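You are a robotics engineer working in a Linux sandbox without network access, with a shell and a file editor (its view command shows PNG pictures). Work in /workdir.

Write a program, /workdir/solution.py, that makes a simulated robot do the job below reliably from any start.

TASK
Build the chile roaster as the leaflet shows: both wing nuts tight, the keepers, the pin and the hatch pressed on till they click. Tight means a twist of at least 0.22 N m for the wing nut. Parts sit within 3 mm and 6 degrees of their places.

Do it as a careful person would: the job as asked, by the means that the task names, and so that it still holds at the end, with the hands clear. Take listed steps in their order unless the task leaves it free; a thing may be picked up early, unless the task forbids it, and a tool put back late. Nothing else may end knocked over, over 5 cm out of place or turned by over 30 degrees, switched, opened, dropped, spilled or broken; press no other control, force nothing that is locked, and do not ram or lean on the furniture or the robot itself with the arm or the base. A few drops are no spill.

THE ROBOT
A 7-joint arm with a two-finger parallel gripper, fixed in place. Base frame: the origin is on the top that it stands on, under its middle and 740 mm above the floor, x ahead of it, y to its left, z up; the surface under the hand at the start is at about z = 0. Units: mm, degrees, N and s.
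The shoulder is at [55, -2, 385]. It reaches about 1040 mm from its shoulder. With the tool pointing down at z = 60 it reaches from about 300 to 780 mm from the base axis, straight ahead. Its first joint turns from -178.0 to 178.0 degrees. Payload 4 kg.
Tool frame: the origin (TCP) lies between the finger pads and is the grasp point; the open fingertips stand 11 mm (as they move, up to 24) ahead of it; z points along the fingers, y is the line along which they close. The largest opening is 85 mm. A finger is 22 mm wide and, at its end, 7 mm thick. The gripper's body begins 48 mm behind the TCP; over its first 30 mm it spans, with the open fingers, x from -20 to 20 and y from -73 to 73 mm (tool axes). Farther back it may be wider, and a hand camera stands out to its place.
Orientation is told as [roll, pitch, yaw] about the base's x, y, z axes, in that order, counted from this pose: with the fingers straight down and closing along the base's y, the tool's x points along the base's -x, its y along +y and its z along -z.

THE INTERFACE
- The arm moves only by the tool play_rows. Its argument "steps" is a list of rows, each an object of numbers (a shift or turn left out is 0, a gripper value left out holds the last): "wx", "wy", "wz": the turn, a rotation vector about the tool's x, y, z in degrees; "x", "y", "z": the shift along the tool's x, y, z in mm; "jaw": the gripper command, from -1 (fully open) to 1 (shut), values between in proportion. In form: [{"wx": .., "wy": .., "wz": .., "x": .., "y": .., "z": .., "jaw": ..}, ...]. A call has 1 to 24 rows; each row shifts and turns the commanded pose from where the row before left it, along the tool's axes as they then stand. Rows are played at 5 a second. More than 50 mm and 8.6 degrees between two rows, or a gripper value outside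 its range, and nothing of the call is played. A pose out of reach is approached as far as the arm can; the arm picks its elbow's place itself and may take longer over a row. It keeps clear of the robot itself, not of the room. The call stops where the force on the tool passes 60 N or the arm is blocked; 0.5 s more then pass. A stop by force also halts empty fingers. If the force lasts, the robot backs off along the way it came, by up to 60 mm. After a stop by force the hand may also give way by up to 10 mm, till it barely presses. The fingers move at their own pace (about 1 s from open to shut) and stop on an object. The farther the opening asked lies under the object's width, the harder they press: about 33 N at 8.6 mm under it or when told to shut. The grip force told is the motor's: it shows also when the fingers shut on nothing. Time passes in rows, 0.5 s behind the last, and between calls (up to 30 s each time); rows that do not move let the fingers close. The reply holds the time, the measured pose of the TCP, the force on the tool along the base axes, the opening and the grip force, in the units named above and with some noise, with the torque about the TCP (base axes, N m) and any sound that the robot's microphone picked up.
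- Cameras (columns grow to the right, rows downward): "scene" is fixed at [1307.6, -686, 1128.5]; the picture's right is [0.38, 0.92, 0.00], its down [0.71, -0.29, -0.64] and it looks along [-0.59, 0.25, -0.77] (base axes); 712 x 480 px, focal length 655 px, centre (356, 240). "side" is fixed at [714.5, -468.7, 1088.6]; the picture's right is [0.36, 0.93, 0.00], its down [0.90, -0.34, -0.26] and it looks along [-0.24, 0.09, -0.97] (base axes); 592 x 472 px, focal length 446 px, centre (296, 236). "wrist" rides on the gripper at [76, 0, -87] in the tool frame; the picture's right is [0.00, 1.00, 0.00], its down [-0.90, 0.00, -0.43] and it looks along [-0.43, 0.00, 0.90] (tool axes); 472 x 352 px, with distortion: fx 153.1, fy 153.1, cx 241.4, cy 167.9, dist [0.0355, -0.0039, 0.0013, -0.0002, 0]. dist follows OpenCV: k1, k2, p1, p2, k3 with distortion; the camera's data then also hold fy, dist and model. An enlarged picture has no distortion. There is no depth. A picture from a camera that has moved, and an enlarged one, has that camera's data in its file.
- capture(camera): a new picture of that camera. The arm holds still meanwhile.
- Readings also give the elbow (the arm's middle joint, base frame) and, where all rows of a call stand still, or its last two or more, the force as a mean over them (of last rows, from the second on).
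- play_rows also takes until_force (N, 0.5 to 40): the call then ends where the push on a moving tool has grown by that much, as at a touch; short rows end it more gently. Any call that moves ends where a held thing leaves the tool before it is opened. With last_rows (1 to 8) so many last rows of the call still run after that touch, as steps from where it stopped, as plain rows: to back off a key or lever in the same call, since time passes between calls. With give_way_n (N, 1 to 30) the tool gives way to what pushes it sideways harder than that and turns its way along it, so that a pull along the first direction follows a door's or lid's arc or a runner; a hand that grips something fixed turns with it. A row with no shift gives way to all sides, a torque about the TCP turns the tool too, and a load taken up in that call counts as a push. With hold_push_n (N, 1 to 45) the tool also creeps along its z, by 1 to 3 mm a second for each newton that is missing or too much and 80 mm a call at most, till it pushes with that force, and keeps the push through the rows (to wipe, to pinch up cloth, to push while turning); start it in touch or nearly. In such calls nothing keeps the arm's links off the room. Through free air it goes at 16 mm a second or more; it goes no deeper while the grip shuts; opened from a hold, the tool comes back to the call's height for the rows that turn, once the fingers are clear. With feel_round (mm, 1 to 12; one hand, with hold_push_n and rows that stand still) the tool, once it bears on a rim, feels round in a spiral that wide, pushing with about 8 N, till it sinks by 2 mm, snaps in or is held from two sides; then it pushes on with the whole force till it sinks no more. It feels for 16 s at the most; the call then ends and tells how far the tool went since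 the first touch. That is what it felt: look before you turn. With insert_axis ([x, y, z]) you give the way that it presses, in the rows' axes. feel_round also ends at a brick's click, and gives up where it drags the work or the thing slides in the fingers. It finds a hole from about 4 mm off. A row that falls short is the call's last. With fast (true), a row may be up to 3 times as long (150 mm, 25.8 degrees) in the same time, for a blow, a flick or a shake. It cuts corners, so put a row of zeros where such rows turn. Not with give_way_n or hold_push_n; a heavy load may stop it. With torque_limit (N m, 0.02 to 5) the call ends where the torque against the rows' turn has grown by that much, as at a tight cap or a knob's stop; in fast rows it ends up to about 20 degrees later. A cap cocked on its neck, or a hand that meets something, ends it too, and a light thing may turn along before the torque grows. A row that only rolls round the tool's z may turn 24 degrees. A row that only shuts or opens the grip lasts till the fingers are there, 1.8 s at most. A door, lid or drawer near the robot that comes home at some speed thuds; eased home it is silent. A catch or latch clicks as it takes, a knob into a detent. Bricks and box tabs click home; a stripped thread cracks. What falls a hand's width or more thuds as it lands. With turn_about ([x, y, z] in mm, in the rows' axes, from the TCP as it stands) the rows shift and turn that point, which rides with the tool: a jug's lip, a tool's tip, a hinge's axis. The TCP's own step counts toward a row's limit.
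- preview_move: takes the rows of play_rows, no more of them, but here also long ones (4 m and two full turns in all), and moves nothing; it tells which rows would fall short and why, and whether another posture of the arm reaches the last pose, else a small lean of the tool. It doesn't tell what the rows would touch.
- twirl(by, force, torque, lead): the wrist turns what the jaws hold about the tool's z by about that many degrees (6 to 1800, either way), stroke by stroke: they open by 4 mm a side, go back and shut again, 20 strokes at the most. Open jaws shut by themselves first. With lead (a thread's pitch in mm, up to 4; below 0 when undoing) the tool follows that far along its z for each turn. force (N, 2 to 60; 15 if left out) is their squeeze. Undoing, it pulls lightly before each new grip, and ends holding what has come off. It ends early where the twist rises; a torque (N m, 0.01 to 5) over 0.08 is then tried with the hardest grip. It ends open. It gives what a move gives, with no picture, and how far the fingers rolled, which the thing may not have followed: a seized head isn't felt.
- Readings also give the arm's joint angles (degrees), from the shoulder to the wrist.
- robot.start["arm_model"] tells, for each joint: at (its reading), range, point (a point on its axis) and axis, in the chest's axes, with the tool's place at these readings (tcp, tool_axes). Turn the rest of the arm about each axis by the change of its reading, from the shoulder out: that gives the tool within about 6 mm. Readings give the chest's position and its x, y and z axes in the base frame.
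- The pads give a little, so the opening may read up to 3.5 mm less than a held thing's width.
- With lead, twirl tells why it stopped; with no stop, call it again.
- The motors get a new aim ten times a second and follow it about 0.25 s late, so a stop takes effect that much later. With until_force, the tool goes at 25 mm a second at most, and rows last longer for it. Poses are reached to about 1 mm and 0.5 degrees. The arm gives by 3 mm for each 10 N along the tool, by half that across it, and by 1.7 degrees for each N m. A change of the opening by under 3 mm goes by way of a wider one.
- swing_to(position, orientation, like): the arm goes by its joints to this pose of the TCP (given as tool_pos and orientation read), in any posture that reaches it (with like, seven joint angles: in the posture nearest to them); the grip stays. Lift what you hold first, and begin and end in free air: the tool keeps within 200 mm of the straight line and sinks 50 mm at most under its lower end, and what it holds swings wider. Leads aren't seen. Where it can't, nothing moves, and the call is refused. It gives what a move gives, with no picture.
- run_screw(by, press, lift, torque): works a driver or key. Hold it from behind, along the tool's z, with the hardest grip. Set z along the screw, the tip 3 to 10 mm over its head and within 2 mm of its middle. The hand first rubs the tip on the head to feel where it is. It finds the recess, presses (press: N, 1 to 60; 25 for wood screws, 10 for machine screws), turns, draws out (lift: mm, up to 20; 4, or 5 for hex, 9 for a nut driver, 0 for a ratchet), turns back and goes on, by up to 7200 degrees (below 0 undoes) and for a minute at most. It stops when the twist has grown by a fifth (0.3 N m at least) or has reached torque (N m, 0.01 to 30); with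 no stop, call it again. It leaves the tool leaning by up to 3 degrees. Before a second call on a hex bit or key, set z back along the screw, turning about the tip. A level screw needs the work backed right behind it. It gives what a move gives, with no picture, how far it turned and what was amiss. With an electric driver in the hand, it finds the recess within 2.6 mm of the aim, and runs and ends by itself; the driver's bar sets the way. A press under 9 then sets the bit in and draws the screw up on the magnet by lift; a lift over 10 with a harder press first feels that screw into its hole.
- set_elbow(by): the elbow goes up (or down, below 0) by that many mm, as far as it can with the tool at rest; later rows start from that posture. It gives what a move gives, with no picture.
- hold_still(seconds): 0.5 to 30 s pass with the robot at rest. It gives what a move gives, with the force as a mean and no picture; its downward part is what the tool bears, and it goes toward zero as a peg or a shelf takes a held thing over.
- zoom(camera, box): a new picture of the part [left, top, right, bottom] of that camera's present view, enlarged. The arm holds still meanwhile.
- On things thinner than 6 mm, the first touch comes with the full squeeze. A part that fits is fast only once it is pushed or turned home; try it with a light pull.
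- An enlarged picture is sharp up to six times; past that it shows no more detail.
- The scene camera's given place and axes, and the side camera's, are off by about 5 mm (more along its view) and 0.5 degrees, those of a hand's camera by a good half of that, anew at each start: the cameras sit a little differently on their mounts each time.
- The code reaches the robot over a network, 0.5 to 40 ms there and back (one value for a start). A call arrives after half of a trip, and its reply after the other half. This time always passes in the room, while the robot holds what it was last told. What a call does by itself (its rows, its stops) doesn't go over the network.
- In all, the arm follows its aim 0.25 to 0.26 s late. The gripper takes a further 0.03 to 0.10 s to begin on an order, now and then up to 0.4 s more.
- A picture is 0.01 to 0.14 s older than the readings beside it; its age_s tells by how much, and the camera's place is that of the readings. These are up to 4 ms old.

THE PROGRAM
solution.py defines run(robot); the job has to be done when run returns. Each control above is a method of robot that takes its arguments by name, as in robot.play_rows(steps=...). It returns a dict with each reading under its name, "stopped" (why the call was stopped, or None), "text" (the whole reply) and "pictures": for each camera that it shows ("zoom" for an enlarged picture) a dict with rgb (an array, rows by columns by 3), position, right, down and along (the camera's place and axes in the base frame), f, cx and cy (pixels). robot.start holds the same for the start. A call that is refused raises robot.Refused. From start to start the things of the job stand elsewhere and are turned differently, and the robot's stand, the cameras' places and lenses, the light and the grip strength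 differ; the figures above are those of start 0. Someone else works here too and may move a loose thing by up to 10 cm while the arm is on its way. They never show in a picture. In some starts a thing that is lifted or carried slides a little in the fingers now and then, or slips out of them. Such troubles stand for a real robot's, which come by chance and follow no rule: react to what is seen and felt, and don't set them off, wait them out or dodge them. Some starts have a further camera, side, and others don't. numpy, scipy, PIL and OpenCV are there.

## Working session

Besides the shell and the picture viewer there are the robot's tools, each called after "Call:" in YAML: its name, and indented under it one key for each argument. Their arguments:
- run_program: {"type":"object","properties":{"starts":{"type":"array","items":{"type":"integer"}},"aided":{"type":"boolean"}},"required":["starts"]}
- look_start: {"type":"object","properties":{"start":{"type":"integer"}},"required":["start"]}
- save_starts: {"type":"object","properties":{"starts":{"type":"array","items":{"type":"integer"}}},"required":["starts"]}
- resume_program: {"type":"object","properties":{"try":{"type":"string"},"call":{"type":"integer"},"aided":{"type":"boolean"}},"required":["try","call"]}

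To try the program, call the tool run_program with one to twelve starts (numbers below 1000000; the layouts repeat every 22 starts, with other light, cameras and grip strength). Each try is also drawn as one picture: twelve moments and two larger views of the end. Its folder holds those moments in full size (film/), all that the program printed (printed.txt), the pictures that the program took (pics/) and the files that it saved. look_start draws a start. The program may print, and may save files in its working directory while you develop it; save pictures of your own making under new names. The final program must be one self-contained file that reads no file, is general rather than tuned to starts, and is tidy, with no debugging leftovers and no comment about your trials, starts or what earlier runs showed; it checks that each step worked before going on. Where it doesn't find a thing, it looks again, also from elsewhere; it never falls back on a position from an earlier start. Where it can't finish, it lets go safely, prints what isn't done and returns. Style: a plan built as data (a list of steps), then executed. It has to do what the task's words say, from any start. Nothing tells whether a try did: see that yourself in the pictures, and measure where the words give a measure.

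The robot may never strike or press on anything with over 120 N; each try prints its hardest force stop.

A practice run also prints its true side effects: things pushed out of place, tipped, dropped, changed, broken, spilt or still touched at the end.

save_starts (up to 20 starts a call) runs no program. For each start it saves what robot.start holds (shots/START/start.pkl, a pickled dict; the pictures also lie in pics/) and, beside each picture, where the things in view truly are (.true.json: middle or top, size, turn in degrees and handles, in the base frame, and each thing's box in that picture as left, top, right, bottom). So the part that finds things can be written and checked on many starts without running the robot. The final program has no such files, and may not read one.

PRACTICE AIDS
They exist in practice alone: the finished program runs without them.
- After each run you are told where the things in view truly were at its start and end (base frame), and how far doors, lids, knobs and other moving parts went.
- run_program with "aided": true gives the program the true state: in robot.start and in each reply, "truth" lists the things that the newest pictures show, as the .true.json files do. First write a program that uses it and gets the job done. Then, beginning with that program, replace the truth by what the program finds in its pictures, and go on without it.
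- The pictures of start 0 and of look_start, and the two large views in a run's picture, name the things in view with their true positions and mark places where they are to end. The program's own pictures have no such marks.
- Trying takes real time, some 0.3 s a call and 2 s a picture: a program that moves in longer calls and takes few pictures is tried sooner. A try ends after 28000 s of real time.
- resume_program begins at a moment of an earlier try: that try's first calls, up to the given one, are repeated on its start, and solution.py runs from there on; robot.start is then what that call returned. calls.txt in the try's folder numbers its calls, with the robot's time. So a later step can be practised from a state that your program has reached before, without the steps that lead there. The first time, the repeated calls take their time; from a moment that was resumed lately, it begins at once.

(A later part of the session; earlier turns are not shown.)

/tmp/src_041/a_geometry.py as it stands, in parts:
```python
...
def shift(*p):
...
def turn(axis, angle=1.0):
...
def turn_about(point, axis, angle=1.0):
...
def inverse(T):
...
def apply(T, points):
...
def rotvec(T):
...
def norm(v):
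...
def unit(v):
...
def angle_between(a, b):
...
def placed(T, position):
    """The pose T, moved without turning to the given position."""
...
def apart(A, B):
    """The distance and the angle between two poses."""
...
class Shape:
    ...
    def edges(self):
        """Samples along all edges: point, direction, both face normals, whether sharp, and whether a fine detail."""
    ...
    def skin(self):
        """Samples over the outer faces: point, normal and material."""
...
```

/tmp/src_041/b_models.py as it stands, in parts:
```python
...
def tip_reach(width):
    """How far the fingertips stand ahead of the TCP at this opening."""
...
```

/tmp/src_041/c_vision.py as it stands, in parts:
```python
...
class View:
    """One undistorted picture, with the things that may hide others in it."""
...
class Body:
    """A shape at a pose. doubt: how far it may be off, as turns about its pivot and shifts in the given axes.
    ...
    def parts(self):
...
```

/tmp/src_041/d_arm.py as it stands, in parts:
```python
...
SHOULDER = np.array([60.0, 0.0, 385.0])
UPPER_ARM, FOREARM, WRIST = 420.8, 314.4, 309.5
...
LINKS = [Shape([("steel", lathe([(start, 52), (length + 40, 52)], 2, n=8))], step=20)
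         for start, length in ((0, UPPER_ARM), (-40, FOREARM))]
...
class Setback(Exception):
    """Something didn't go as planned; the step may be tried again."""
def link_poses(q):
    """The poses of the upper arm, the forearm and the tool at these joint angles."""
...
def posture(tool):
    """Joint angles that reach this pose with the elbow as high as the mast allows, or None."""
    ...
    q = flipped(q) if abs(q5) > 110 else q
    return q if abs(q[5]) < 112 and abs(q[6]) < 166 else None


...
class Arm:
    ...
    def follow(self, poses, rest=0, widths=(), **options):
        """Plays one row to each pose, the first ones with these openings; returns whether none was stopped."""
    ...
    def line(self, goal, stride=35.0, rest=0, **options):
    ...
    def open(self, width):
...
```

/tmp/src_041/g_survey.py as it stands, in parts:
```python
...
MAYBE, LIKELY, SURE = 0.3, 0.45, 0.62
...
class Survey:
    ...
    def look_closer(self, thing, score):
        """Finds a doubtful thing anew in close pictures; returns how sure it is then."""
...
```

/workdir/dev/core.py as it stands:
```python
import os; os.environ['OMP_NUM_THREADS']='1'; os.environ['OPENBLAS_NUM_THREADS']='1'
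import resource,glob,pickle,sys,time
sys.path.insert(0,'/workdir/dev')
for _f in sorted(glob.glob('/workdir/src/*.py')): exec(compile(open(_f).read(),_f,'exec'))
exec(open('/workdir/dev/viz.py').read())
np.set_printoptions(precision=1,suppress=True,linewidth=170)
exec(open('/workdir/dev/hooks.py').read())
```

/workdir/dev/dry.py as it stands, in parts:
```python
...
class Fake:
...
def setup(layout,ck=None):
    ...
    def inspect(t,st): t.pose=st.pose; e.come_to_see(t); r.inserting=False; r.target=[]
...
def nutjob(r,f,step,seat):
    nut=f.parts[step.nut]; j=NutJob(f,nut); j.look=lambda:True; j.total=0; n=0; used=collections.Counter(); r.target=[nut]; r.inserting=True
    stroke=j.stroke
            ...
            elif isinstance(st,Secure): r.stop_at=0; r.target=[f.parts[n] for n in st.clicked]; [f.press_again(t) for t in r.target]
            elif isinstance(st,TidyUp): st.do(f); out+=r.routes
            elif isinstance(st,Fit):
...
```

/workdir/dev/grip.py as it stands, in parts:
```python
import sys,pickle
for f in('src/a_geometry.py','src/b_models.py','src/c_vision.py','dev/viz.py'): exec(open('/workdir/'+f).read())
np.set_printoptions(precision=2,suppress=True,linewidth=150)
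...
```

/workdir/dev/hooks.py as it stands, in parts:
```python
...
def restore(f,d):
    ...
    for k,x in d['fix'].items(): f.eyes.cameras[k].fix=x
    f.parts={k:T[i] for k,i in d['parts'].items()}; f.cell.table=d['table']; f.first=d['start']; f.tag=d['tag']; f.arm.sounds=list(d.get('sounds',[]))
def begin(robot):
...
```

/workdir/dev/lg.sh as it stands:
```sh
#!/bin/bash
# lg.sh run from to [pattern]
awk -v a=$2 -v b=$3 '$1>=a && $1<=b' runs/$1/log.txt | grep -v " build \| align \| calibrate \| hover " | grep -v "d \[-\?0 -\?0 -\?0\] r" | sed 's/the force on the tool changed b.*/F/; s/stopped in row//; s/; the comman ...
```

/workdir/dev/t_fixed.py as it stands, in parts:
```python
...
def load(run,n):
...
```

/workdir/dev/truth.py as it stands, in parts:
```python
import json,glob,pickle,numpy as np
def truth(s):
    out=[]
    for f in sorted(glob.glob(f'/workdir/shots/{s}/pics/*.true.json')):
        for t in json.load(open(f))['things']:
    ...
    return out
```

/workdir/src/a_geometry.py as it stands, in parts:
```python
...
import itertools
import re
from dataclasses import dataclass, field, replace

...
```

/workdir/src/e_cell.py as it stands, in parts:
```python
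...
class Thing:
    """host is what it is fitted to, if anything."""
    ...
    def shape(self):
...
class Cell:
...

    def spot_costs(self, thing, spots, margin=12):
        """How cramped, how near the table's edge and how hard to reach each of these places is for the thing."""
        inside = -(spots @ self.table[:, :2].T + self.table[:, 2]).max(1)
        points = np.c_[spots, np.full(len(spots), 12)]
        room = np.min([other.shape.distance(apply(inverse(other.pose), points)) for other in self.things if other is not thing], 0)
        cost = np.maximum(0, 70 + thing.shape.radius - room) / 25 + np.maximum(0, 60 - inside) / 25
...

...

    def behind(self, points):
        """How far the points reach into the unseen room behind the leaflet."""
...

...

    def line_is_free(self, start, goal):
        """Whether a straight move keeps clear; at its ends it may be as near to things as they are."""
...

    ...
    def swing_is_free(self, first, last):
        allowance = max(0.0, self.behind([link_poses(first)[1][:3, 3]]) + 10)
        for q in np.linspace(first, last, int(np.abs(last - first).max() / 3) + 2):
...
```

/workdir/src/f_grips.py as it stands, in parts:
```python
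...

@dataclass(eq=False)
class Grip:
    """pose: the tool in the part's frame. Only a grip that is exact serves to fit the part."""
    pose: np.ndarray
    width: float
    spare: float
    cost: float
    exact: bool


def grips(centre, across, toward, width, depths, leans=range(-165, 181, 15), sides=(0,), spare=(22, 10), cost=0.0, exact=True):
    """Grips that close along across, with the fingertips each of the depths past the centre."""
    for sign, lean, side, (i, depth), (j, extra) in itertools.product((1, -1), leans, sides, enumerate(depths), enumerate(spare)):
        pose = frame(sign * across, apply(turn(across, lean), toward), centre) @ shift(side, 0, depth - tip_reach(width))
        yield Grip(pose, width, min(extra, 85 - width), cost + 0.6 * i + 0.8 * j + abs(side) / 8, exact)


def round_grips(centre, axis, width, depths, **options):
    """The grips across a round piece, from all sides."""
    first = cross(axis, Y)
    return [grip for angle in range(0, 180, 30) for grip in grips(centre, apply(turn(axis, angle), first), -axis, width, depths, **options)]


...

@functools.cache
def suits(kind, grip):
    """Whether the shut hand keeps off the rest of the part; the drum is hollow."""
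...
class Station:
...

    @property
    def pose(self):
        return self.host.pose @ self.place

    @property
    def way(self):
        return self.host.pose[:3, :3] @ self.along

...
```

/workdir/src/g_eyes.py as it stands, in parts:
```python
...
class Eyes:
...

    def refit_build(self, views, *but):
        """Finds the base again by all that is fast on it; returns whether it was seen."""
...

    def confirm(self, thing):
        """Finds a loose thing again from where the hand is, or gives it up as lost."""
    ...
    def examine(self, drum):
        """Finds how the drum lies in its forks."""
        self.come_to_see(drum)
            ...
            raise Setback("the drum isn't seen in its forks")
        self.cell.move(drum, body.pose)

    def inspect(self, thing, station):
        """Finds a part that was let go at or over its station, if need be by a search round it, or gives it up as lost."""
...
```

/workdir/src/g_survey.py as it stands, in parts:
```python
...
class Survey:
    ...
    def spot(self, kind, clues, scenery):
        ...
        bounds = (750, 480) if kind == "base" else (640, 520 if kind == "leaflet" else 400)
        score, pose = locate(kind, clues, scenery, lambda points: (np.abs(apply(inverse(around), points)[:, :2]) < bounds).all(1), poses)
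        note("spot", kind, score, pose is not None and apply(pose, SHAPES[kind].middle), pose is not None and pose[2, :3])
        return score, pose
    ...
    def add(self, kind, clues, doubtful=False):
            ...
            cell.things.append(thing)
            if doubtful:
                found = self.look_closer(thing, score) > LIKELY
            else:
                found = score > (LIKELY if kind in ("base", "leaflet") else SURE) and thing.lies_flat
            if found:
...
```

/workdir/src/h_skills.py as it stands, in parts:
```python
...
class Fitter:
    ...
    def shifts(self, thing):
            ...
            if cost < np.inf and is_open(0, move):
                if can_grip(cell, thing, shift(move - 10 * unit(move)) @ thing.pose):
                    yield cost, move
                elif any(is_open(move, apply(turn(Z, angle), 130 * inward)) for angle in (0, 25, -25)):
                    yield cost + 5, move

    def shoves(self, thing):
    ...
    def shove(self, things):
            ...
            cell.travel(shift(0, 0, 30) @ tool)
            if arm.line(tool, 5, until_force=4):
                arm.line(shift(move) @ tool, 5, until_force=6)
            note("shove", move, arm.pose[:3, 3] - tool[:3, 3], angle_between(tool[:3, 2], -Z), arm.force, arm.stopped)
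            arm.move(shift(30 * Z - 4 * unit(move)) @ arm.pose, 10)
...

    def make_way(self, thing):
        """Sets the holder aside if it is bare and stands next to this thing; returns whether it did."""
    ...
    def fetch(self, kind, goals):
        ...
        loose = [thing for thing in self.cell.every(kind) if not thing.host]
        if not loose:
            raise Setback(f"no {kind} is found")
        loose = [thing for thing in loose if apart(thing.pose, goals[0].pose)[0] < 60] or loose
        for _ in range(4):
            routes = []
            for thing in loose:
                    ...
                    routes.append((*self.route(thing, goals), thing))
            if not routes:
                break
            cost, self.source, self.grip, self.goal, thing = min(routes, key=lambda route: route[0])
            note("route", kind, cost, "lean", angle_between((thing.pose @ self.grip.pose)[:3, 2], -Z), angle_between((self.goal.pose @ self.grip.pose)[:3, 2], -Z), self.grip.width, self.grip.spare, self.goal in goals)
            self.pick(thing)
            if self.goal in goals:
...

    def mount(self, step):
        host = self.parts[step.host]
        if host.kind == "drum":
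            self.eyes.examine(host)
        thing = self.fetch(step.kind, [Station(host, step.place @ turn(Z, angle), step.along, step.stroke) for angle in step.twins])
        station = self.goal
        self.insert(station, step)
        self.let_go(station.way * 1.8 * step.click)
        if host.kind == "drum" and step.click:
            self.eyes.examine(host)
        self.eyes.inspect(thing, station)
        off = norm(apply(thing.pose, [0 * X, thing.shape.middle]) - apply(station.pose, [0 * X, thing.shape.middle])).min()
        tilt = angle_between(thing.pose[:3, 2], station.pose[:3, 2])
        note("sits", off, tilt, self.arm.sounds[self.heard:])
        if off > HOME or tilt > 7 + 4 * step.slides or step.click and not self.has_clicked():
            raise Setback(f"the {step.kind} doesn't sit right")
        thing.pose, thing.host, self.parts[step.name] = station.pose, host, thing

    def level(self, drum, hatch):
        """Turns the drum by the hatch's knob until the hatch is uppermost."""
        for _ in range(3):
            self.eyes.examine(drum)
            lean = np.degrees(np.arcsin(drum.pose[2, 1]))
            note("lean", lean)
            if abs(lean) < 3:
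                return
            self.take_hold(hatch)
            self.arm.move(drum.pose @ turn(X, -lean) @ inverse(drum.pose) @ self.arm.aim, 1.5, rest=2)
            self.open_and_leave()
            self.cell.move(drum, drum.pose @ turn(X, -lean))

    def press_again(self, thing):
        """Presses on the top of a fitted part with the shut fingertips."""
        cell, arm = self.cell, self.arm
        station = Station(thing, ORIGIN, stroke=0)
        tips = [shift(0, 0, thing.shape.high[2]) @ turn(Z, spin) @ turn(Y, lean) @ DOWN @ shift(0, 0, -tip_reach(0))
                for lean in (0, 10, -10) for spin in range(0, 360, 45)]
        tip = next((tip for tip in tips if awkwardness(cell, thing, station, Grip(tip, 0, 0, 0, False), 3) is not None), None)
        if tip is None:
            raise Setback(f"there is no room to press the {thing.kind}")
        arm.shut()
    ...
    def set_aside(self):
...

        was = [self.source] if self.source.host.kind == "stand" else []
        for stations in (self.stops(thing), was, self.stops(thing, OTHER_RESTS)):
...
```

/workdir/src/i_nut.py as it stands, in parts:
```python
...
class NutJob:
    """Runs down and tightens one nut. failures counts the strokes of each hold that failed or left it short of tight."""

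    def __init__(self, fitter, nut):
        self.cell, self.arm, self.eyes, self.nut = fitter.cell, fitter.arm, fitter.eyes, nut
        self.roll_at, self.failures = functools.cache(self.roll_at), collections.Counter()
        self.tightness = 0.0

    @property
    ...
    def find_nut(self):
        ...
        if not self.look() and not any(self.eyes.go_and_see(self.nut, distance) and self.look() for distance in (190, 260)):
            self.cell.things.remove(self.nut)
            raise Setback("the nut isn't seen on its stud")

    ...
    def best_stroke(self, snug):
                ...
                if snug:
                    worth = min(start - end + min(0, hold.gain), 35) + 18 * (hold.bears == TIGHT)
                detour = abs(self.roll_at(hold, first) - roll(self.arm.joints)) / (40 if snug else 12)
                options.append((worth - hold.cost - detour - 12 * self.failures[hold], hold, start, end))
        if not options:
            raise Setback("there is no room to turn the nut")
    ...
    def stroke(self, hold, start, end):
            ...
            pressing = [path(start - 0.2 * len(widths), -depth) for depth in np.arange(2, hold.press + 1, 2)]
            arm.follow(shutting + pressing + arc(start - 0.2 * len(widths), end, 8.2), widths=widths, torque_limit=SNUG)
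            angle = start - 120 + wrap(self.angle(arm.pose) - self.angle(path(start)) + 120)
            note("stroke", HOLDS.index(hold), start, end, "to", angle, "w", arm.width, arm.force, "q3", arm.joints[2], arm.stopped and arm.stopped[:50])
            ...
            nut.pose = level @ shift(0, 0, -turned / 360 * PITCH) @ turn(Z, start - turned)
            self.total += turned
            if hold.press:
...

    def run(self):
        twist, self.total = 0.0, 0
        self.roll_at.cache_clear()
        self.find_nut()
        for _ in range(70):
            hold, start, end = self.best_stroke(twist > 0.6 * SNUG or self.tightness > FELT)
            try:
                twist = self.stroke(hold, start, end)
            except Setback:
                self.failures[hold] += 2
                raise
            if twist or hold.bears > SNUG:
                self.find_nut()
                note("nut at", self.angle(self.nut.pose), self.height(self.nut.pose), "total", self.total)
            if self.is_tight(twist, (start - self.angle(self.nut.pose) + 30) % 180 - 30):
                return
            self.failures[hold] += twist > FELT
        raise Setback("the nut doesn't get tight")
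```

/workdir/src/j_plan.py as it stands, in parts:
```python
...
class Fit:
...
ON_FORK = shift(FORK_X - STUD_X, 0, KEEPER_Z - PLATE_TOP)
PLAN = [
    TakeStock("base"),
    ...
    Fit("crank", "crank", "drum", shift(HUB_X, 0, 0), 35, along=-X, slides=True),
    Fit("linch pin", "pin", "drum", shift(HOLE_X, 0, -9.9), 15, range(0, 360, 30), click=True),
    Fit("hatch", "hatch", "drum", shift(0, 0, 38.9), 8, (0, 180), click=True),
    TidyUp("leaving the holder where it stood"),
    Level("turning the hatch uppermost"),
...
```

```bash
cd /workdir && sed -i "s/f.parts={k:T\[i\] for k,i in d\['parts'\].items()}/f.parts={k:None if i is None else T[i] for k,i in d['parts'].items()}/" dev/hooks.py && python dev/t_cr.py 042_start92 042_start94 042_start104 042_start105 042_start110 042_start111 041_start114 041_start119 2>&1 | tail -30
```

```text
042_start92 3 drum [-13.8   0.    0.1] 0.88 crank rel [-0.4  5.2  2.9] [ 5.2  0.1 -0.2] 0.93 309
042_start92 3 drum [-13.6   0.    0.1] 0.78 crank rel [-0.5  5.2  3.2] [ 5.3  0.3 -0.2] 0.94 339
042_start92 3 drum [-14.5   0.    0.1] 0.77 crank rel [-0.3  5.3  3.5] [ 5.5  0.4 -0. ] 0.95 345
042_start94 3 drum [-1.2  0.  -0.3] 0.86 crank rel [-0.5  5.1 -0.3] [ 6.3 -0.2 -0.2] 0.92 275
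042_start94 2 drum [-1.2  0.  -0.4] 0.99 crank rel [-1.1  5.5 -1.2] [ 6.4  0.6 -0.5] 0.96 53
042_start94 3 drum [-1.3  0.  -0.4] 0.86 crank rel [-0.2  5.1 -0.4] [ 6.5 -0.1 -0.3] 0.91 276
042_start104 3 drum [-0.1  0.1  0.1] 0.92 crank rel [1.2 4.5 0.5] [ 9.2  0.  -0.3] 0.82 286
042_start104 3 drum [-0.1  0.1  0.1] 0.93 crank rel [-0.5  4.5 -0.4] [ 7.8 -1.1 -0.7] 0.44 11
042_start104 3 drum [0.  0.1 0. ] 0.9 crank rel [0.8 4.2 0.5] [ 8.9  0.2 -0.5] 0.84 270
042_start105 2 drum [-6.1  0.   0. ] 0.88 crank rel [11.7  2.4  0.2] [ 7.9  0.  -0.5] 0.59 29
042_start105 3 drum [-4.6  0.1 -0. ] 0.88 crank rel [-0.6  4.6  1.3] [ 6.7 -0.4 -0.3] 0.95 258
042_start105 3 drum [-0.7  0.1  0. ] 0.86 crank rel [-0.4  4.6  1.3] [ 6.9 -0.2 -0.4] 0.89 263
042_start110 1 drum [-2.2  0.  -0.2] 0.0 crank rel [-0.  4. -0.] [ 7.5  0.  -0.5] 0.0 0
042_start110 1 drum [-2.2  0.  -0.2] 0.0 crank rel [-0.  4. -0.] [ 7.5  0.  -0.5] 0.0 0
042_start110 3 drum [-2.2  0.  -0.3] 0.78 crank rel [-0.4  4.8  1. ] [ 9.4 -0.1 -0.1] 0.87 259
042_start111 3 drum [ 0.7  0.  -0.3] 0.9 crank rel [-0.5  4.6 -0.7] [ 7.2 -0.3 -0.1] 0.96 255
042_start111 3 drum [ 0.7  0.  -0.3] 0.91 crank rel [-0.7  4.2 -0.9] [ 7.   0.2 -0.6] 0.97 69
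042_start111 3 drum [ 0.6  0.  -0.3] 0.89 crank rel [-0.2  4.6 -0.6] [ 7.3 -0.3 -0.4] 0.96 263
041_start114 3 drum [ 0. -0. -0.] 0.65 crank rel [-0.5  3.5  0.4] [ 7.4 -0.  -0.4] 0.73 49
041_start114 3 drum [0.6 0.  0. ] 0.77 crank rel [-0.8  4.9  0.8] [8.9 0.3 0.3] 0.73 60
041_start114 3 drum [0.7 0.  0. ] 0.83 crank rel [-0.8  4.6  0.8] [8.1 0.1 0.1] 0.85 162
041_start119 2 drum [ 4.3  0.  -0. ] 0.62 crank rel [-3.3  6.1  0.6] [ 7.1  0.7 -0.4] 0.97 30
041_start119 2 drum [ 1.3  0.  -0.1] 0.92 crank rel [-8.6  2.5  1.9] [ 7.9 -0.  -0.4] 0.6 24
041_start119 3 drum [-0.8  0.  -0. ] 0.79 crank rel [ 1.2  5.2 -0.8] [7.  1.1 0. ] 0.67 271
```

```bash
cd /workdir && rm -rf /tmp/src_042 && cp -r src /tmp/src_042 && python - <<'EOF'
import sys; sys.path.insert(0,'dev'); from ed import *
# arm guards
sub('src/d_arm.py','return q if abs(q[5]) < 112 and abs(q[6]) < 166 else None','return q if abs(q[2]) < 90 and abs(q[5]) < 112 and abs(q[6]) < 166 else None')
cut('src/e_cell.py','    def behind(self, points):','    def line_is_free(','''    def behind(self, q):
        """How far the elbow, the wrist or the tool reach into the unseen room behind the leaflet."""
        _, fore, tool = link_poses(q)
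        depths = apply(inverse(self.one("leaflet").pose), [SHOULDER, fore[:3, 3], *apply(tool, [(0, 0, 0), (0, 0, -WRIST)])])[:, 1]
        return depths[1:].max() - max(depths[0] + 60, 110)

    def arm_is_free(self, q, allowance=0.0):
        forearm = [(LINKS[1], link_poses(q)[1])]
        return self.behind(q) < allowance and lowest(forearm) > 20 and self.room(forearm, 12) >= 12

    def can_reach(self, tool):
        q = posture(tool)
        return q is not None and self.arm_is_free(q)

''')
sub('src/e_cell.py','allowance = max(0.0, self.behind([link_poses(first)[1][:3, 3]]) + 10)','allowance = max(0.0, self.behind(first)) + 20')
sub('src/e_cell.py','''    def spot_costs(self, thing, spots, margin=12):
        """How cramped, how near the table's edge and how hard to reach each of these places is for the thing."""
        inside = -(spots @ self.table[:, :2].T + self.table[:, 2]).max(1)
        points = np.c_[spots, np.full(len(spots), 12)]
''','''    def inside(self, points):
        """How far within the known table top these points are."""
        return -(points[:, :2] @ self.table[:, :2].T + self.table[:, 2]).max(1)

    def spot_costs(self, thing, spots, margin=12):
        """How cramped, how near the table's edge and how hard to reach each of these places is for the thing."""
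        inside, points = self.inside(spots), np.c_[spots, np.full(len(spots), 12)]
''')
# survey: ghosts
sub('src/g_survey.py','''        score, pose = locate(kind, clues, scenery, lambda points: (np.abs(apply(inverse(around), points)[:, :2]) < bounds).all(1), poses)
''','''
        def allowed(points):
            if cell.table is not None:
                return cell.inside(points) > -130
            return (np.abs(apply(inverse(around), points)[:, :2]) < bounds).all(1)

        score, pose = locate(kind, clues, scenery, allowed, poses)
''')
sub('src/g_survey.py','''            if doubtful:
                found = self.look_closer(thing, score) > LIKELY
''','''            if doubtful:
                with contextlib.suppress(Setback):
                    found = self.look_closer(thing, score) > LIKELY
''')
# build: wide refit
cut('src/g_eyes.py','    def refit_build(self, views, *but):','    def confirm(self, thing):','''    def refit_build(self, views):
        """Finds the base again, near or farther off, by all that is fast on it; returns whether it was seen."""
        cell, base, bodies = self.cell, self.cell.one("base"), []
        fast = [thing for thing in cell.things if thing.host and thing.kind in ("upright", "spreader", "keeper")]
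        riders = [(thing.shape, inverse(base.pose) @ thing.pose) for thing in fast]
        for doubt in (3, 8, 16):
            bodies.append(Body(base.shape, base.pose, (0.01, 0.01, doubt / 5, doubt, doubt, 0.01), riders=riders))
            fit(bodies[-1:], views, cell.scenery(base, *fast), [view.camera for view in views if view.camera.doubt is LOCALLY], 2 * doubt)
            if bodies[-1].support > 0.7:
                break
        body = max(bodies, key=lambda body: body.support)
        trace("build", [body], views, [base.pose], len(bodies))
        if body.support > SEEN:
            cell.move(base, body.pose)
        return body.support > SEEN

''')
EOF
grep -n "refit_build\|behind(" src/*.py dev/dry.py | cut -c1-140; grep -n "zoom" runs/042_start102/calls.txt | awk '$2>1050 && $2<1070'; cat > dev/t_wide.py <<'EOF'
__name__='x'; exec(open('/workdir/dev/dry.py').read())
from PIL import Image
def pic(j):
    d=json.load(open(j)); d['rgb']=np.array(Image.open(j[:-5]+'.png').convert('RGB')); return d
R='042_start102'
for n in sys.argv[1:]:
    r,f=setup(14,glob.glob(f'runs/{R}/ck_687*.pkl')[0]); c=f.cell; _F[0]=None
    v=View(pic(glob.glob(f'runs/{R}/pics/{n}_*.json')[0]),f.eyes.cameras['wrist']); p=c.one('base').pose
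    note=print
    trace=lambda tag,b,v,before,n='':print(tag,b[0].pose[:3,3]-before[0][:3,3],b[0].support,b[0].samples,n)
    f.eyes.refit_build([v])
EOF
ls runs/042_start102/pics | grep png | awk -F_ '$1>380 && $1<560' | tr '\n' ' '
```

```text
src/e_cell.py:113:    def behind(self, q):
src/e_cell.py:121:        return self.behind(q) < allowance and lowest(forearm) > 20 and self.room(forearm, 12) >= 12
src/e_cell.py:171:        allowance = max(0.0, self.behind(first)) + 20
src/g_eyes.py:128:    def refit_build(self, views):
src/g_eyes.py:159:        self.refit_build(views)
src/g_eyes.py:172:        self.refit_build(views)
src/g_eyes.py:191:        if not self.refit_build(views):
src/g_survey.py:155:        if not eyes.refit_build(views):
src/g_survey.py:160:                eyes.refit_build(views)
src/i_nut.py:76:        eyes.refit_build(views)
628:628 1058.0 s zoom
633:633 1065.0 s zoom
635:635 1067.1 s zoom
390_zoom.png 405_zoom.png 424_zoom.png 432_zoom.png 457_zoom.png 477_zoom.png 483_zoom.png 496_zoom.png 514_zoom.png 515_zoom.png 517_zoom.png 
```

```bash
cd /workdir && ls runs/042_start102/pics | grep png | awk -F_ '$1+0>514 && $1+0<660' | sort -n | tr '\n' ' ' | cut -c1-400; python dev/t_wide.py 628 633 635
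```

```text
515_zoom.png 517_zoom.png Traceback (most recent call last):
  File "/workdir/dev/t_wide.py", line 8, in <module>
    v=View(pic(glob.glob(f'runs/{R}/pics/{n}_*.json')[0]),f.eyes.cameras['wrist']); p=c.one('base').pose
               ~~~~~~~~~~~~~~~~~~~~~~~~~~~~~~~~~~~~~~^^^
IndexError: list index out of range
```

```bash
cd /workdir && ls runs/042_start102/pics | grep png | sort -n | tail -12 | tr '\n' ' '; ls runs/042_start102/pics | grep -c png; grep -c "zoom" runs/042_start102/calls.txt;  ls runs/042_start102/pics | grep png | sort -n | awk -F_ '$1+0>200 && $1+0<520' | tr '\n' ' ' | sed 's/_zoom.png//g' | cut -c1-600; awk '$2>600 && $2<1070' runs/042_start102/calls.txt | grep zoom | cut -d' ' -f1,2 | tr '\n' ';'
```

```text
1369_zoom.png 1370_zoom.png 1371_zoom.png 1372_zoom.png 1373_zoom.png 1374_zoom.png 1375_zoom.png 1376_zoom.png 1377_zoom.png 1378_zoom.png 1379_zoom.png 1380_zoom.png 714
711
206 222 243 259 276 291 306 307 308 309 310 311 312 313 314 315 316 317 318 319 320 321 322 323 324 325 326 327 329 338 353 373 390 405 424 432 457 477 483 496 514 515 517 
417 613.0;436 634.3;442 646.8;454 668.3;472 687.4;473 687.4;475 689.0;628 1058.0;633 1065.0;635 1067.1;
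```

```bash
cd /workdir && N=$(ls runs/042_start102/pics | grep png | sort -n | awk -F_ '$1+0>517 {print $1}' | head -3); echo $N; python dev/t_wide.py $N
```

```text
678 684 686
build [11.2 -1.4 -0. ] 0.8175182481751825 137 2
build [11.3 -1.8 -0. ] 0.9407216494845361 388 2
build [11.3 -1.4 -0. ] 0.9518599562363238 457 2
```

```bash
cd /workdir && python - <<'EOF'
import sys; sys.path.insert(0,'dev'); from ed import *
P='src/i_nut.py'
sub(P,'''    """Runs down and tightens one nut. failures counts the strokes of each hold that failed or left it short of tight."""
''','''    """Runs down and tightens one nut.

    failures counts each hold's strokes that failed or left it short of tight; drags those, by their start, that moved the base.
    """
''')
sub(P,'''        self.roll_at, self.failures = functools.cache(self.roll_at), collections.Counter()
        self.tightness = 0.0
''','''        self.roll_at, self.failures, self.drags = functools.cache(self.roll_at), collections.Counter(), collections.Counter()
        self.tightness = self.turned = 0.0
''')
sub(P,'''            self.cell.things.remove(self.nut)
            raise''','''            if self.turned < 360:
                self.cell.things.remove(self.nut)
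            raise''')
sub(P,'''                    worth = min(start - end + min(0, hold.gain), 35) + 18 * (hold.bears == TIGHT)
''','''                    worth = min(start - end + min(0, hold.gain), 35) + 18 * (hold.bears == TIGHT)
                else:
                    worth *= 0.7 ** self.drags[hold, round(start / 45)] ** 2
''')
sub(P,'''            arm.follow(shutting + pressing + arc(start - 0.2 * len(widths), end, 8.2), widths=widths, torque_limit=SNUG)
''','''            turning = arc(start - 0.2 * len(widths), end, 4.2 if self.drags[hold, round(start / 45)] else 8.2)
            arm.follow(shutting + pressing + turning, widths=widths, torque_limit=SNUG)
''')
sub(P,'self.total += turned','self.turned += turned')
cut(P,'    def run(self):','XXXX','') if False else None
s=open(P).read(); i=s.index('    def run(self):')
s=s[:i]+'''    def run(self):
        twist = 0.0
        self.roll_at.cache_clear()
        self.find_nut()
        for _ in range(80):
            seat, (hold, start, end) = self.seat, self.best_stroke(twist > 0.6 * SNUG or self.tightness > FELT)
            try:
                twist = self.stroke(hold, start, end)
            except Setback:
                self.failures[hold] += 2
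                raise
            self.find_nut()
            note("nut at", self.angle(self.nut.pose), self.height(self.nut.pose), "total", self.turned, "drag", apart(seat, self.seat)[0])
            if self.is_tight(twist, (start - self.angle(self.nut.pose) + 30) % 180 - 30):
                return
            self.failures[hold] += twist > FELT
            self.drags[hold, round(start / 45)] += apart(seat, self.seat)[0] > 2
        raise Setback("the nut doesn't get tight")
'''
open(P,'w').write(s)
sub('dev/dry.py','j.total=0; ','')
s=open('dev/dry.py').read().replace('j.total','j.turned'); open('dev/dry.py','w').write(s)
EOF
for s in 92 94 104 110 111; do echo "== $s"; grep " build \|stroke" runs/042_start$s/log.txt | awk '/stroke/{s=s" "$3"@"int($4)} / build /{x=substr($5,2);y=$6; d=sqrt(x*x+y*y); if(d>2&&s!="") printf "%s:%s =>%.1f; ",$1,s,d; s=""}'; echo; done; dev/lg.sh 042_start111 182 262 "way\|stroke" | head -12
```

```text
== 92
685: 0@11 25@88 =>2.5; 953: 0@-32 25@87 =>2.2; 
== 94
1020: 0@9 0@87 0@87 0@88 0@87 0@88 0@88 0@87 0@87 0@88 0@87 0@88 0@87 =>2.8; 
== 104
902: 27@8 0@87 0@87 =>2.2; 1092: 0@44 0@88 0@87 =>4.1; 
== 110
293: 0@-33 0@87 =>2.4; 350: 0@39 0@88 =>2.5; 483: 0@-33 0@87 0@87 0@88 0@87 =>4.4; 584: 0@-9 0@87 =>2.8; 663: 0@-33 0@88 0@87 =>3.8; 733: 0@20 0@88 =>3.8; 
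== 111

194 stroke 47 88.27 12 to 11.81 w 14 [3.9 0.6 2.1] q3 -17.7 None
202   way 55 2 2 [15 81 -35 23 30 94 -19] [26 63 -0 53 0 63 -41]
210 stroke 27 -24.04 -92 to -91.88 w 4 [-2.6 -1.3 0.4] q3 -14.9 None
223 stroke 47 88.12 12 to 11.8 w 13.8 [0.4 -3.7 1.5] q3 -13.4 None
234 stroke 27 -24.71 -92 to -92.29 w 4.1 [0.5 -2.2 -0.8] q3 -32.1 None
247 stroke 47 87.71 12 to 11.88 w 14.1 [2.5 2.2 0.6] q3 -28.5 None
254   way 55 2 2 [15 82 -45 23 39 95 -22] [26 63 0 54 0 63 -41]
```

```bash
cd /workdir && python - <<'EOF'
import sys; sys.path.insert(0,'dev'); from ed import *
sub('src/i_nut.py','apart(seat, self.seat)[0] > 2\n','apart(seat, self.seat)[0] > 1.7\n')
sub('src/f_grips.py','''@functools.cache
def suits(kind, grip):''','''def pinch(points, tip):
    """The middle and width of these points, in the tool's axes, short of this depth, and how askew the pads would meet them."""
    points = points[points[:, 2] < tip]
    low, high = points[:, 1].min(), points[:, 1].max()
    one, other = (points[np.abs(points[:, 1] - side) < 0.7][:, ::2] for side in (low, high))
    offset = np.maximum(0, np.maximum(one.min(0) - other.max(0), other.min(0) - one.max(0)))
    return (low + high) / 2, high - low, norm(offset) / (high - low + 1)


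def rough_grips(thing):
    """Grips from above on any piece of a thing, however it lies, that the pads meet squarely and well within their edges."""
    cloud, found = np.vstack([thing.shape.cloud, thing.shape.skin[0]]), []
    slants = [(0, 0), *itertools.product((15, 30, 45), range(0, 360, 45))]
    for (lean, heading), spin in itertools.product(slants, range(0, 180, 12)):
        axes = placed(inverse(thing.pose), 0 * X) @ turn(Z, heading) @ turn(Y, lean) @ turn(Z, spin) @ DOWN
        points = cloud @ axes[:3, :3]
        for x, depth in itertools.product(np.linspace(points[:, 0].min() - 3, points[:, 0].max() + 3, 7), (6, 9, 13, 20)):
            inner, band = (points[np.abs(points[:, 0] - x) < half] for half in (9, 11))
            tip = inner[:, 2].min() + depth
            (y, width, askew), held = pinch(band, tip), pinch(inner, tip - 2)[1]
            if 2.5 < width < min(held + 0.7, 76) and askew < 0.25:
                cost = 8 * askew + (lean / 32) ** 2 + 12 / depth + abs(x - points[:, 0].mean()) / 15
                pose = axes @ shift(x, y, tip - tip_reach(width))
                found += [Grip(pose @ turn(Z, side), width, spare, cost + 8 / spare, False) for side in (0, 180) for spare in (12, 6)]
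    return sorted(found, key=lambda grip: grip.cost)


@functools.cache
def suits(kind, grip):''')
P='src/h_skills.py'
sub(P,'''    def make_way(self, thing):''','''    def rescue(self, thing):
        """Takes a thing that lies awkwardly with any grip that there is room for, and sets it aside; returns whether there was one."""
        source = Station(self.cell.one("stand"), thing.pose, stroke=6)
        for grip in rough_grips(thing):
            if awkwardness(self.cell, thing, source, grip, 0.8) is not None and suits(thing.kind, grip):
                self.source, self.grip, self.goal = source, grip, source
                note("rescue", thing.kind, grip.width, grip.cost, angle_between((thing.pose @ grip.pose)[:3, 2], -Z))
                self.pick(thing)
                self.set_aside()
                return True
        return False

    def make_way(self, thing):''')
sub(P,'''            if not routes:
                break
            cost,''','''            if not routes:
                if not any(self.rescue(thing) for thing in loose):
                    break
                continue
            cost,''')
sub(P,'for _ in range(4):\n            routes = []','for _ in range(5):\n            routes = []')
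sub(P,'was = [self.source] if self.source.host.kind == "stand" else []','was = [self.source] if self.source is not self.goal and self.source.host.kind == "stand" else []')
EOF
cat > dev/t_rough.py <<'EOF'
__name__='x'; exec(open('/workdir/dev/dry.py').read())
R='042_start98'
r,f=setup(10,glob.glob(f'runs/{R}/ck_196*.pkl')[0]); c=f.cell; _F[0]=None
k=min(c.every('nut'),key=lambda t:norm(t.middle[:2]-(521,379))); print(k.middle)
def first(k):
    t=time.time(); gs=rough_grips(k); t1=time.time()-t; src=Station(c.one('stand'),k.pose,stroke=6)
    for i,g in enumerate(gs):
        if awkwardness(c,k,src,g,0.8) is not None and suits(k.kind,g): return (i,len(gs),round(g.width,1),g.spare,round(g.cost,1),round(angle_between((k.pose@g.pose)[:3,2],-Z)),round(t1,1),round(time.time()-t,1)),g
    return (None,len(gs),round(time.time()-t,1)),None
res,g=first(k); print(res)
if g:
    print(apply(g.pose,[(0,-g.width/2,tip_reach(g.width)),(0,g.width/2,tip_reach(g.width))]),g.pose[:3,:3])
    LOG[0]=sys.stdout; _F[0]=f; f.rescue(k); print(k.pose,k.lies_flat,r.warn)
EOF
python dev/t_rough.py
```

```text
[521.4 379.   26.2]
(756, 7824, np.float64(14.4), 12, np.float64(2.7), 15, 4.1, 11.6)
[[-8.2  0.8  0.2]
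 [-6.   4.3 14. ]] [[ 0.9  0.2 -0.3]
 [-0.3  0.2 -0.9]
 [-0.1  1.   0.3]]
0 rescue nut 14.36 2.7 15
1   way 55 1 2 [39 43 0 73 0 64 -31] [28 65 -0 53 -16 68 -150]
12 gripped 14.36 14.36 [0 0 0] [0 0 0]
15   way 135 2 2 [29 60 -0 52 -15 73 -153] [17 49 0 78 -15 61 -138]
[[ -0.7   0.2  -0.7 540. ]
 [ -0.7   0.2   0.7 220. ]
 [  0.3   1.   -0.    7.5]
 [  0.    0.    0.    1. ]] False set()
```

```bash
cd /workdir && cat > dev/t_rough2.py <<'EOF'
__name__='x'; exec(open('/workdir/dev/dry.py').read())
R=sys.argv[1]; L=int(R.split('start')[1])%22
cks={pickle.load(open(p,'rb'))['tag']:p for p in sorted(glob.glob(f'runs/{R}/ck_*.pkl'))}
rng=np.random.default_rng(int(sys.argv[2]))
for kind,tag in (('nut','left wing nut'),('keeper','left keeper'),('pin','linch pin'),('crank','crank'),('hatch','hatch')):
    r,f=setup(L,cks[tag]); c=f.cell; _F[0]=None
    k=[t for t in c.every(kind) if not t.host][0]; base=c.one('base'); out=[]
    while len(out)<(7 if kind in('nut','keeper','pin') else 3):
        rests=FIRM_RESTS[kind]+OTHER_RESTS[kind]; rest=rests[rng.integers(len(rests))]
        if kind=='pin': rest=rests[0]
        xy=rng.uniform((-160,-75),(160,75))
        for h in (14,19,30):
            k.pose=base.pose@shift(*xy,h+0.3)@turn(Z,rng.uniform(0,360))@rest
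            if c.room([(k.shape,k.pose)],1,[k])>0.1 and c.room([(k.shape,shift(0,0,-1.5)@k.pose)],1,[k])<0: break
        else: continue
        t=time.time(); src=Station(c.one('stand'),k.pose,stroke=6); res='NONE'
        for i,g in enumerate(rough_grips(k)):
            if awkwardness(c,k,src,g,0.8) is not None and suits(k.kind,g): res=f'{g.cost:.1f}'; break
        out.append(f'({xy[0]:.0f},{xy[1]:.0f},{h}) {res} {time.time()-t:.0f}s')
    print(kind,*out,sep='; ',flush=True)
EOF
(timeout 560 python dev/t_rough2.py 042_start94 1 > /tmp/r1.txt 2>&1 &); timeout 560 python dev/t_rough2.py 042_start111 2; sleep 10; cat /tmp/r1.txt
```

```text
nut; (-64,47,14) 1.3 6s; (32,34,14) 2.1 7s; (-72,24,14) 2.3 7s; (125,41,19) 1.5 5s; (62,-59,14) 2.0 5s; (5,14,14) 2.2 5s; (-20,59,14) 1.7 5s
keeper; (-1,29,30) NONE 29s; (-128,-69,14) 1.3 3s; (127,50,19) 2.1 5s; (29,40,30) NONE 21s; (33,-58,14) 2.8 6s; (107,-60,19) 1.6 3s; (1,66,14) 1.8 4s
pin; (24,18,30) NONE 42s; (18,-69,14) 2.6 7s; (-125,-66,14) 1.6 4s; (-17,-27,30) 7.8 33s; (-158,-53,14) 2.0 4s; (-143,71,14) 1.6 3s; (-132,-37,19) 2.3 4s
crank; (-74,-36,30) 3.4 8s; (145,-52,19) 1.4 3s; (-139,49,19) 1.6 2s
hatch; (-136,37,19) 1.8 2s; (-156,59,19) 1.3 2s; (-45,-62,30) 1.8 2s
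nut; (-54,43,14) 1.3 5s; (-15,-55,14) 1.9 6s; (-76,38,14) 2.4 9s; (-5,72,14) 2.0 5s; (13,-33,14) 1.3 4s; (150,2,14) 2.1 6s; (-13,-66,14) 1.7 5s
keeper; (81,-53,14) 1.8 4s; (114,54,19) 1.6 5s; (-158,22,19) 1.6 5s; (-70,-43,30) 3.9 14s; (-6,59,14) 2.1 4s; (29,-71,14) 1.5 3s; (-59,29,30) 3.3 9s
pin; (49,-10,30) NONE 34s; (-51,7,30) NONE 31s; (-137,-36,19) 1.7 4s; (-125,-45,19) 2.9 7s; (25,71,14) 2.5 6s; (-135,-2,30) 2.2 5s; (-38,-18,30) NONE 24s
crank; (151,-32,19) 1.3 3s; (-136,69,14) 1.3 3s; (70,-34,30) 2.2 3s
hatch; (55,52,30) 2.5 5s; (-153,49,19) 1.3 3s; (-108,-71,14) 8.3 6s
```

```bash
cd /workdir && python - <<'EOF'
import sys; sys.path.insert(0,'dev'); from ed import *
P='src/h_skills.py'
cut(P,'    def mount(self, step):','    def press_again(self, thing):','''    def mount(self, step):
        cell, host = self.cell, self.parts[step.host]
        goals = [Station(host, step.place @ turn(Z, angle), step.along, step.stroke) for angle in step.twins]
        if host.kind == "drum":
            self.eyes.examine(host)
        if all(thing.host for thing in cell.every(step.kind)):
            cell.things.append(Thing(step.kind, goals[0].pose))
            self.eyes.inspect(cell.things[-1], goals[0])
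        thing = self.fetch(step.kind, goals)
        station = self.goal
        self.insert(station, step)
        self.let_go(station.way * 1.8 * step.click)
        if host.kind == "drum":
            self.eyes.examine(host)
        self.eyes.inspect(thing, station)
        off = norm(apply(thing.pose, [0 * X, thing.shape.middle]) - apply(station.pose, [0 * X, thing.shape.middle])).min()
        tilt = angle_between(thing.pose[:3, 2], station.pose[:3, 2])
        note("sits", off, tilt, self.arm.sounds[self.heard:])
        if not (off < 10 and self.has_clicked() if step.click else off < HOME and tilt < 7 + 4 * step.slides):
            raise Setback(f"the {step.kind} doesn't sit right")
        thing.pose, thing.host, self.parts[step.name] = station.pose, host, thing

    def steer(self, thing, place):
        """Grips a part of the drum as before, turns the drum level by it and lets it go at this place on the drum."""
        drum = thing.host
        level = drum.pose @ turn(X, -drum.lean)
        self.take_hold(thing)
        self.arm.line(level @ place @ inverse(self.cell.in_hand), 1.5, rest=2)
        self.open_and_leave()
        self.cell.move(drum, level)

    def set_true(self, crank):
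        """Sets the crank right where it has shifted or turned as it was let go; it always droops a little."""
        drum = crank.host
        place, hub = inverse(drum.pose) @ crank.pose, 7.5 * X
        for _ in range(2):
            views = self.eyes.examine(drum)
            guesses = [drum.pose @ place @ turn(Y, 4) @ turn(X, angle) for angle in (0, 7, -7)]
            body = self.eyes.refit(crank, views, (6, 4, 4, 2, 1, 1), guesses, axes=drum.pose[:3, :3], pivot=hub)
            error = inverse(drum.pose @ place) @ body.pose
            note("true", apply(error, hub) - hub, rotvec(error), drum.lean, body.support, body.samples)
            if body.support < 0.8 or body.samples < 120:
                return
            crank.pose = body.pose
            if abs(apply(error, hub) - hub)[0] < 1.5 and abs(rotvec(error)[2]) < 2 and abs(drum.lean) < 5:
                return
            self.steer(crank, place)

    def level(self, hatch):
        """Turns the drum by the hatch's knob until the hatch is uppermost."""
        drum = hatch.host
        for _ in range(3):
            self.eyes.examine(drum)
            note("lean", drum.lean)
            if abs(drum.lean) < 3:
                return
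            self.steer(hatch, inverse(drum.pose) @ hatch.pose)

''')
sub(P,'''        if not loose:
            raise Setback(f"no {kind} is found")
''','''        if not loose:
            raise Setback(f"no {kind} is found")
''')
sub(P,'''            if arm.line(tool, 5, until_force=4):
                arm.line(shift(move) @ tool, 5, until_force=6)
''','''            if arm.line(tool, 5, until_force=4):
                arm.line(shift(move + Z) @ tool, 5, until_force=9)
''')
sub(P,'''                if can_grip(cell, thing, shift(move - 10 * unit(move)) @ thing.pose):
                    yield cost, move
                elif any(is_open(move, apply(turn(Z, angle), 130 * inward)) for angle in (0, 25, -25)):
                    yield cost + 5, move
''','''                ends = [shift(move - short * unit(move)) @ turn_about(thing.middle, Z, angle) @ thing.pose
                        for short, angle in ((8, 0), (18, 15), (18, -15))]
                misses = sum(not can_grip(cell, thing, end) for end in ends)
                if misses < 3 or any(is_open(move, apply(turn(Z, angle), 130 * inward)) for angle in (0, 25, -25)):
                    yield cost + 1.7 * misses, move
''')
sub('src/e_cell.py','''    @property
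    def lies_flat(self):''','''    @property
    def lean(self):
        """How far it is rolled about its x axis."""
        return np.degrees(np.arcsin(self.pose[2, 1]))

    @property
    def lies_flat(self):''')
sub('src/g_eyes.py','''        """Finds how the drum lies in its forks."""''','''        """Finds how the drum lies in its forks; returns the views of it."""''')
sub('src/g_eyes.py','''        self.cell.move(drum, body.pose)
''','''        self.cell.move(drum, body.pose)
        return views
''')
sub('src/f_grips.py','''    return sorted(found, key=lambda grip: grip.cost)
''','''    return sorted(found, key=lambda grip: grip.cost + random.random() / 2)
''')
sub('src/a_geometry.py','import re\n','import random\nimport re\n')
P='src/j_plan.py'
cut(P,'''@dataclass(eq=False)
class Level:''','''@dataclass(eq=False)
class Secure:''','''@dataclass(eq=False)
class Touch:
    """A finishing touch by one of the fitter's skills on these parts; it isn't tried again after a setback."""
    name: str
    skill: object
    parts: tuple = ()

    def do(self, fitter):
        fitter.parts[self.name] = None
        self.skill(fitter, *(fitter.parts[name] for name in self.parts))


@dataclass(eq=False)
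class TidyUp:
    name: str

    def do(self, fitter):
        fitter.put_holder_back()
        fitter.parts[self.name] = None


''')
cut(P,'''    TidyUp("leaving''',''']


def run''','''    Secure("making sure of the clicks", CLICKED),
    Touch("turning the hatch uppermost", Fitter.level, "hatch"),
    Secure("making sure of the clicks once more", CLICKED),
    TidyUp("leaving the holder where it stood"),
''')
sub(P,'''    Fit("linch pin",''','''    Touch("setting the crank true", Fitter.set_true, "crank"),
    Fit("linch pin",''')
sub(P,'''PLAN = [''','''CLICKED = ("left keeper", "right keeper", "linch pin", "hatch")
PLAN = [''')
sub(P,'''    """A finishing touch by one of the fitter's skills on these parts; it isn't tried again after a setback."""
    name: str
    skill: object
    parts: tuple = ()
''','''    """A finishing touch to a fitted part by one of the fitter's skills; it isn't tried again after a setback."""
    name: str
    skill: object
    part: str
''')
sub(P,'self.skill(fitter, *(fitter.parts[name] for name in self.parts))','self.skill(fitter, fitter.parts[self.part])')
sub('dev/dry.py','''            elif isinstance(st,TidyUp)''','''            elif isinstance(st,Touch):
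                t=f.parts[st.part]; r.target=[t]; r.stop_at=f.grip.width; pl=inverse(t.host.pose)@t.pose; t.pose=t.pose@turn(Y,4.5*(t.kind=='crank')); f.steer(t,pl); t.pose=t.host.pose@pl
            elif isinstance(st,TidyUp)''')
EOF
(python dev/dry.py 1 14 0 2 3 4 5 6 7 8 > /tmp/d1.txt 2>&1 &) ; timeout 560 python dev/dry.py 9 10 11 12 13 15 16 17 18 19 2>&1 | cut -c1-260; sleep 45; cat /tmp/d1.txt | cut -c1-260
```

```text
9 err1.5crank upr:0>0 upr:45>45 nut:0>0 nut:0>0 spr:15>15 dru:0>0 kee:0>0 kee:0>0 cra:30>30 pin:15>15 hat:0>0 sim 500
10 err2.3hatch upr:0>0 upr:15>15 nut:0>0 nut:0>0 spr:0>0 dru:0>0 kee:0>0 kee:0>0 cra:15>15 pin:15>15 hat:0>0 sim 477
11 err1.4keeper upr:0>0 upr:15>15 nut:0>0 nut:15>15 spr:0>0 dru:0>0 kee:0>0 kee:1>0 cra:2>2,30>61,33>45(9s) pin:0>0 hat:0>0 sim 553
12 err1.8hatch upr:0>0 upr:0>0 nut:0>0 nut:0>0 spr:15>15,0>0 dru:0>0 kee:15>15 kee:15>15 cra:15>15 pin:0>0 hat:0>0 sim 493
13 err1.4nut upr:0>0 upr:0>0 nut:0>0 nut:0>0 spr:15>15 dru:20>20 kee:0>0 kee:0>0 cra:29>64 pin:0>0 hat:15>15 sim 488
15 err1.2keeper upr:0>0 upr:30>30 nut:0>0 nut:0>0 spr:0>0 dru:0>0 kee:0>0 kee:0>0 cra:15>15 pin:45>45 hat:15>15 sim 480 setting_the_crank_true:rolljump
16 err3.6crank upr:0>0 upr:0>0 nut:0>0 nut:30>30 spr:0>0 dru:0>0 kee:0>0 kee:0>0 cra:11>2,30>61,33>45(13s) pin:0>0 hat:30>30 sim 543
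17 err1.3crank upr:0>0 upr:0>0 nut:0>0 nut:0>0 spr:30>30,0>0 dru:0>0 kee:0>0 kee:0>0 cra:2>2,30>61,33>45(11s) pin:0>0 hat:15>15 sim 598
18 err1.3crank upr:0>0 upr:30>30 nut:0>0 nut:0>0 spr:15>15 dru:0>0 kee:0>0 kee:0>0 cra:15>15 pin:15>15 hat:0>0 sim 494
19 err1.1hatch upr:0>0 upr:0>0 nut:0>0 nut:0>0 spr:15>15 dru:0>0 kee:0>0 kee:0>0 cra:0>0 pin:45>45 hat:0>0 sim 493
1 err1.4holder upr:0>0 upr:0>0 nut:0>0 nut:0>0 spr:30>30,0>0(10s) dru:0>0 kee:0>0 kee:15>15 cra:15>15 pin:0>0 hat:0>0 sim 482
14 err1.7crank upr:0>0 upr:15>15 nut:0>0 nut:0>0 spr:45>45,0>0 dru:0>0 kee:0>0 kee:0>0 cra:15>15 pin:0>0 hat:0>0 sim 489
0 err1.5drum upr:0>0 upr:15>15,0>0 nut:0>0 nut:0>0 spr:0>0 dru:0>0 kee:0>0 kee:15>15,holder,45>45,0>0(36s) cra:0>0 pin:60>30,45>45 hat:0>0 15>15 sim 615
2 err1.2crank upr:0>0 upr:0>0 nut:0>0 nut:0>0 spr:0>0 dru:0>0 kee:0>0 kee:0>0 cra:15>15 pin:0>0,60>30,45>45(31s) hat:0>0 sim 538
3 err1.0hatch upr:0>0 upr:45>45 nut:0>0 nut:0>0 spr:0>0 dru:0>0 kee:0>0 kee:0>0 cra:15>15 pin:0>0 hat:0>0 sim 464
4 err2.1keeper upr:0>0 upr:0>0 nut:0>0 nut:0>0 spr:15>15,0>0 dru:0>0 kee:0>0 kee:15>15 cra:9>2,30>61,55>64(21s) pin:0>0 hat:15>15 sim 622
5 err1.1nut upr:0>0 upr:15>15 nut:0>0 nut:0>0 spr:30>30,0>0 dru:0>0 kee:0>0 kee:0>0 cra:15>15 pin:30>60 hat:0>0 sim 506
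6 err2.2keeper upr:0>0 upr:30>30 nut:0>0 nut:0>0 spr:15>15 dru:0>0 kee:0>0 kee:0>0 cra:0>0 pin:0>0 hat:15>15 sim 459
```

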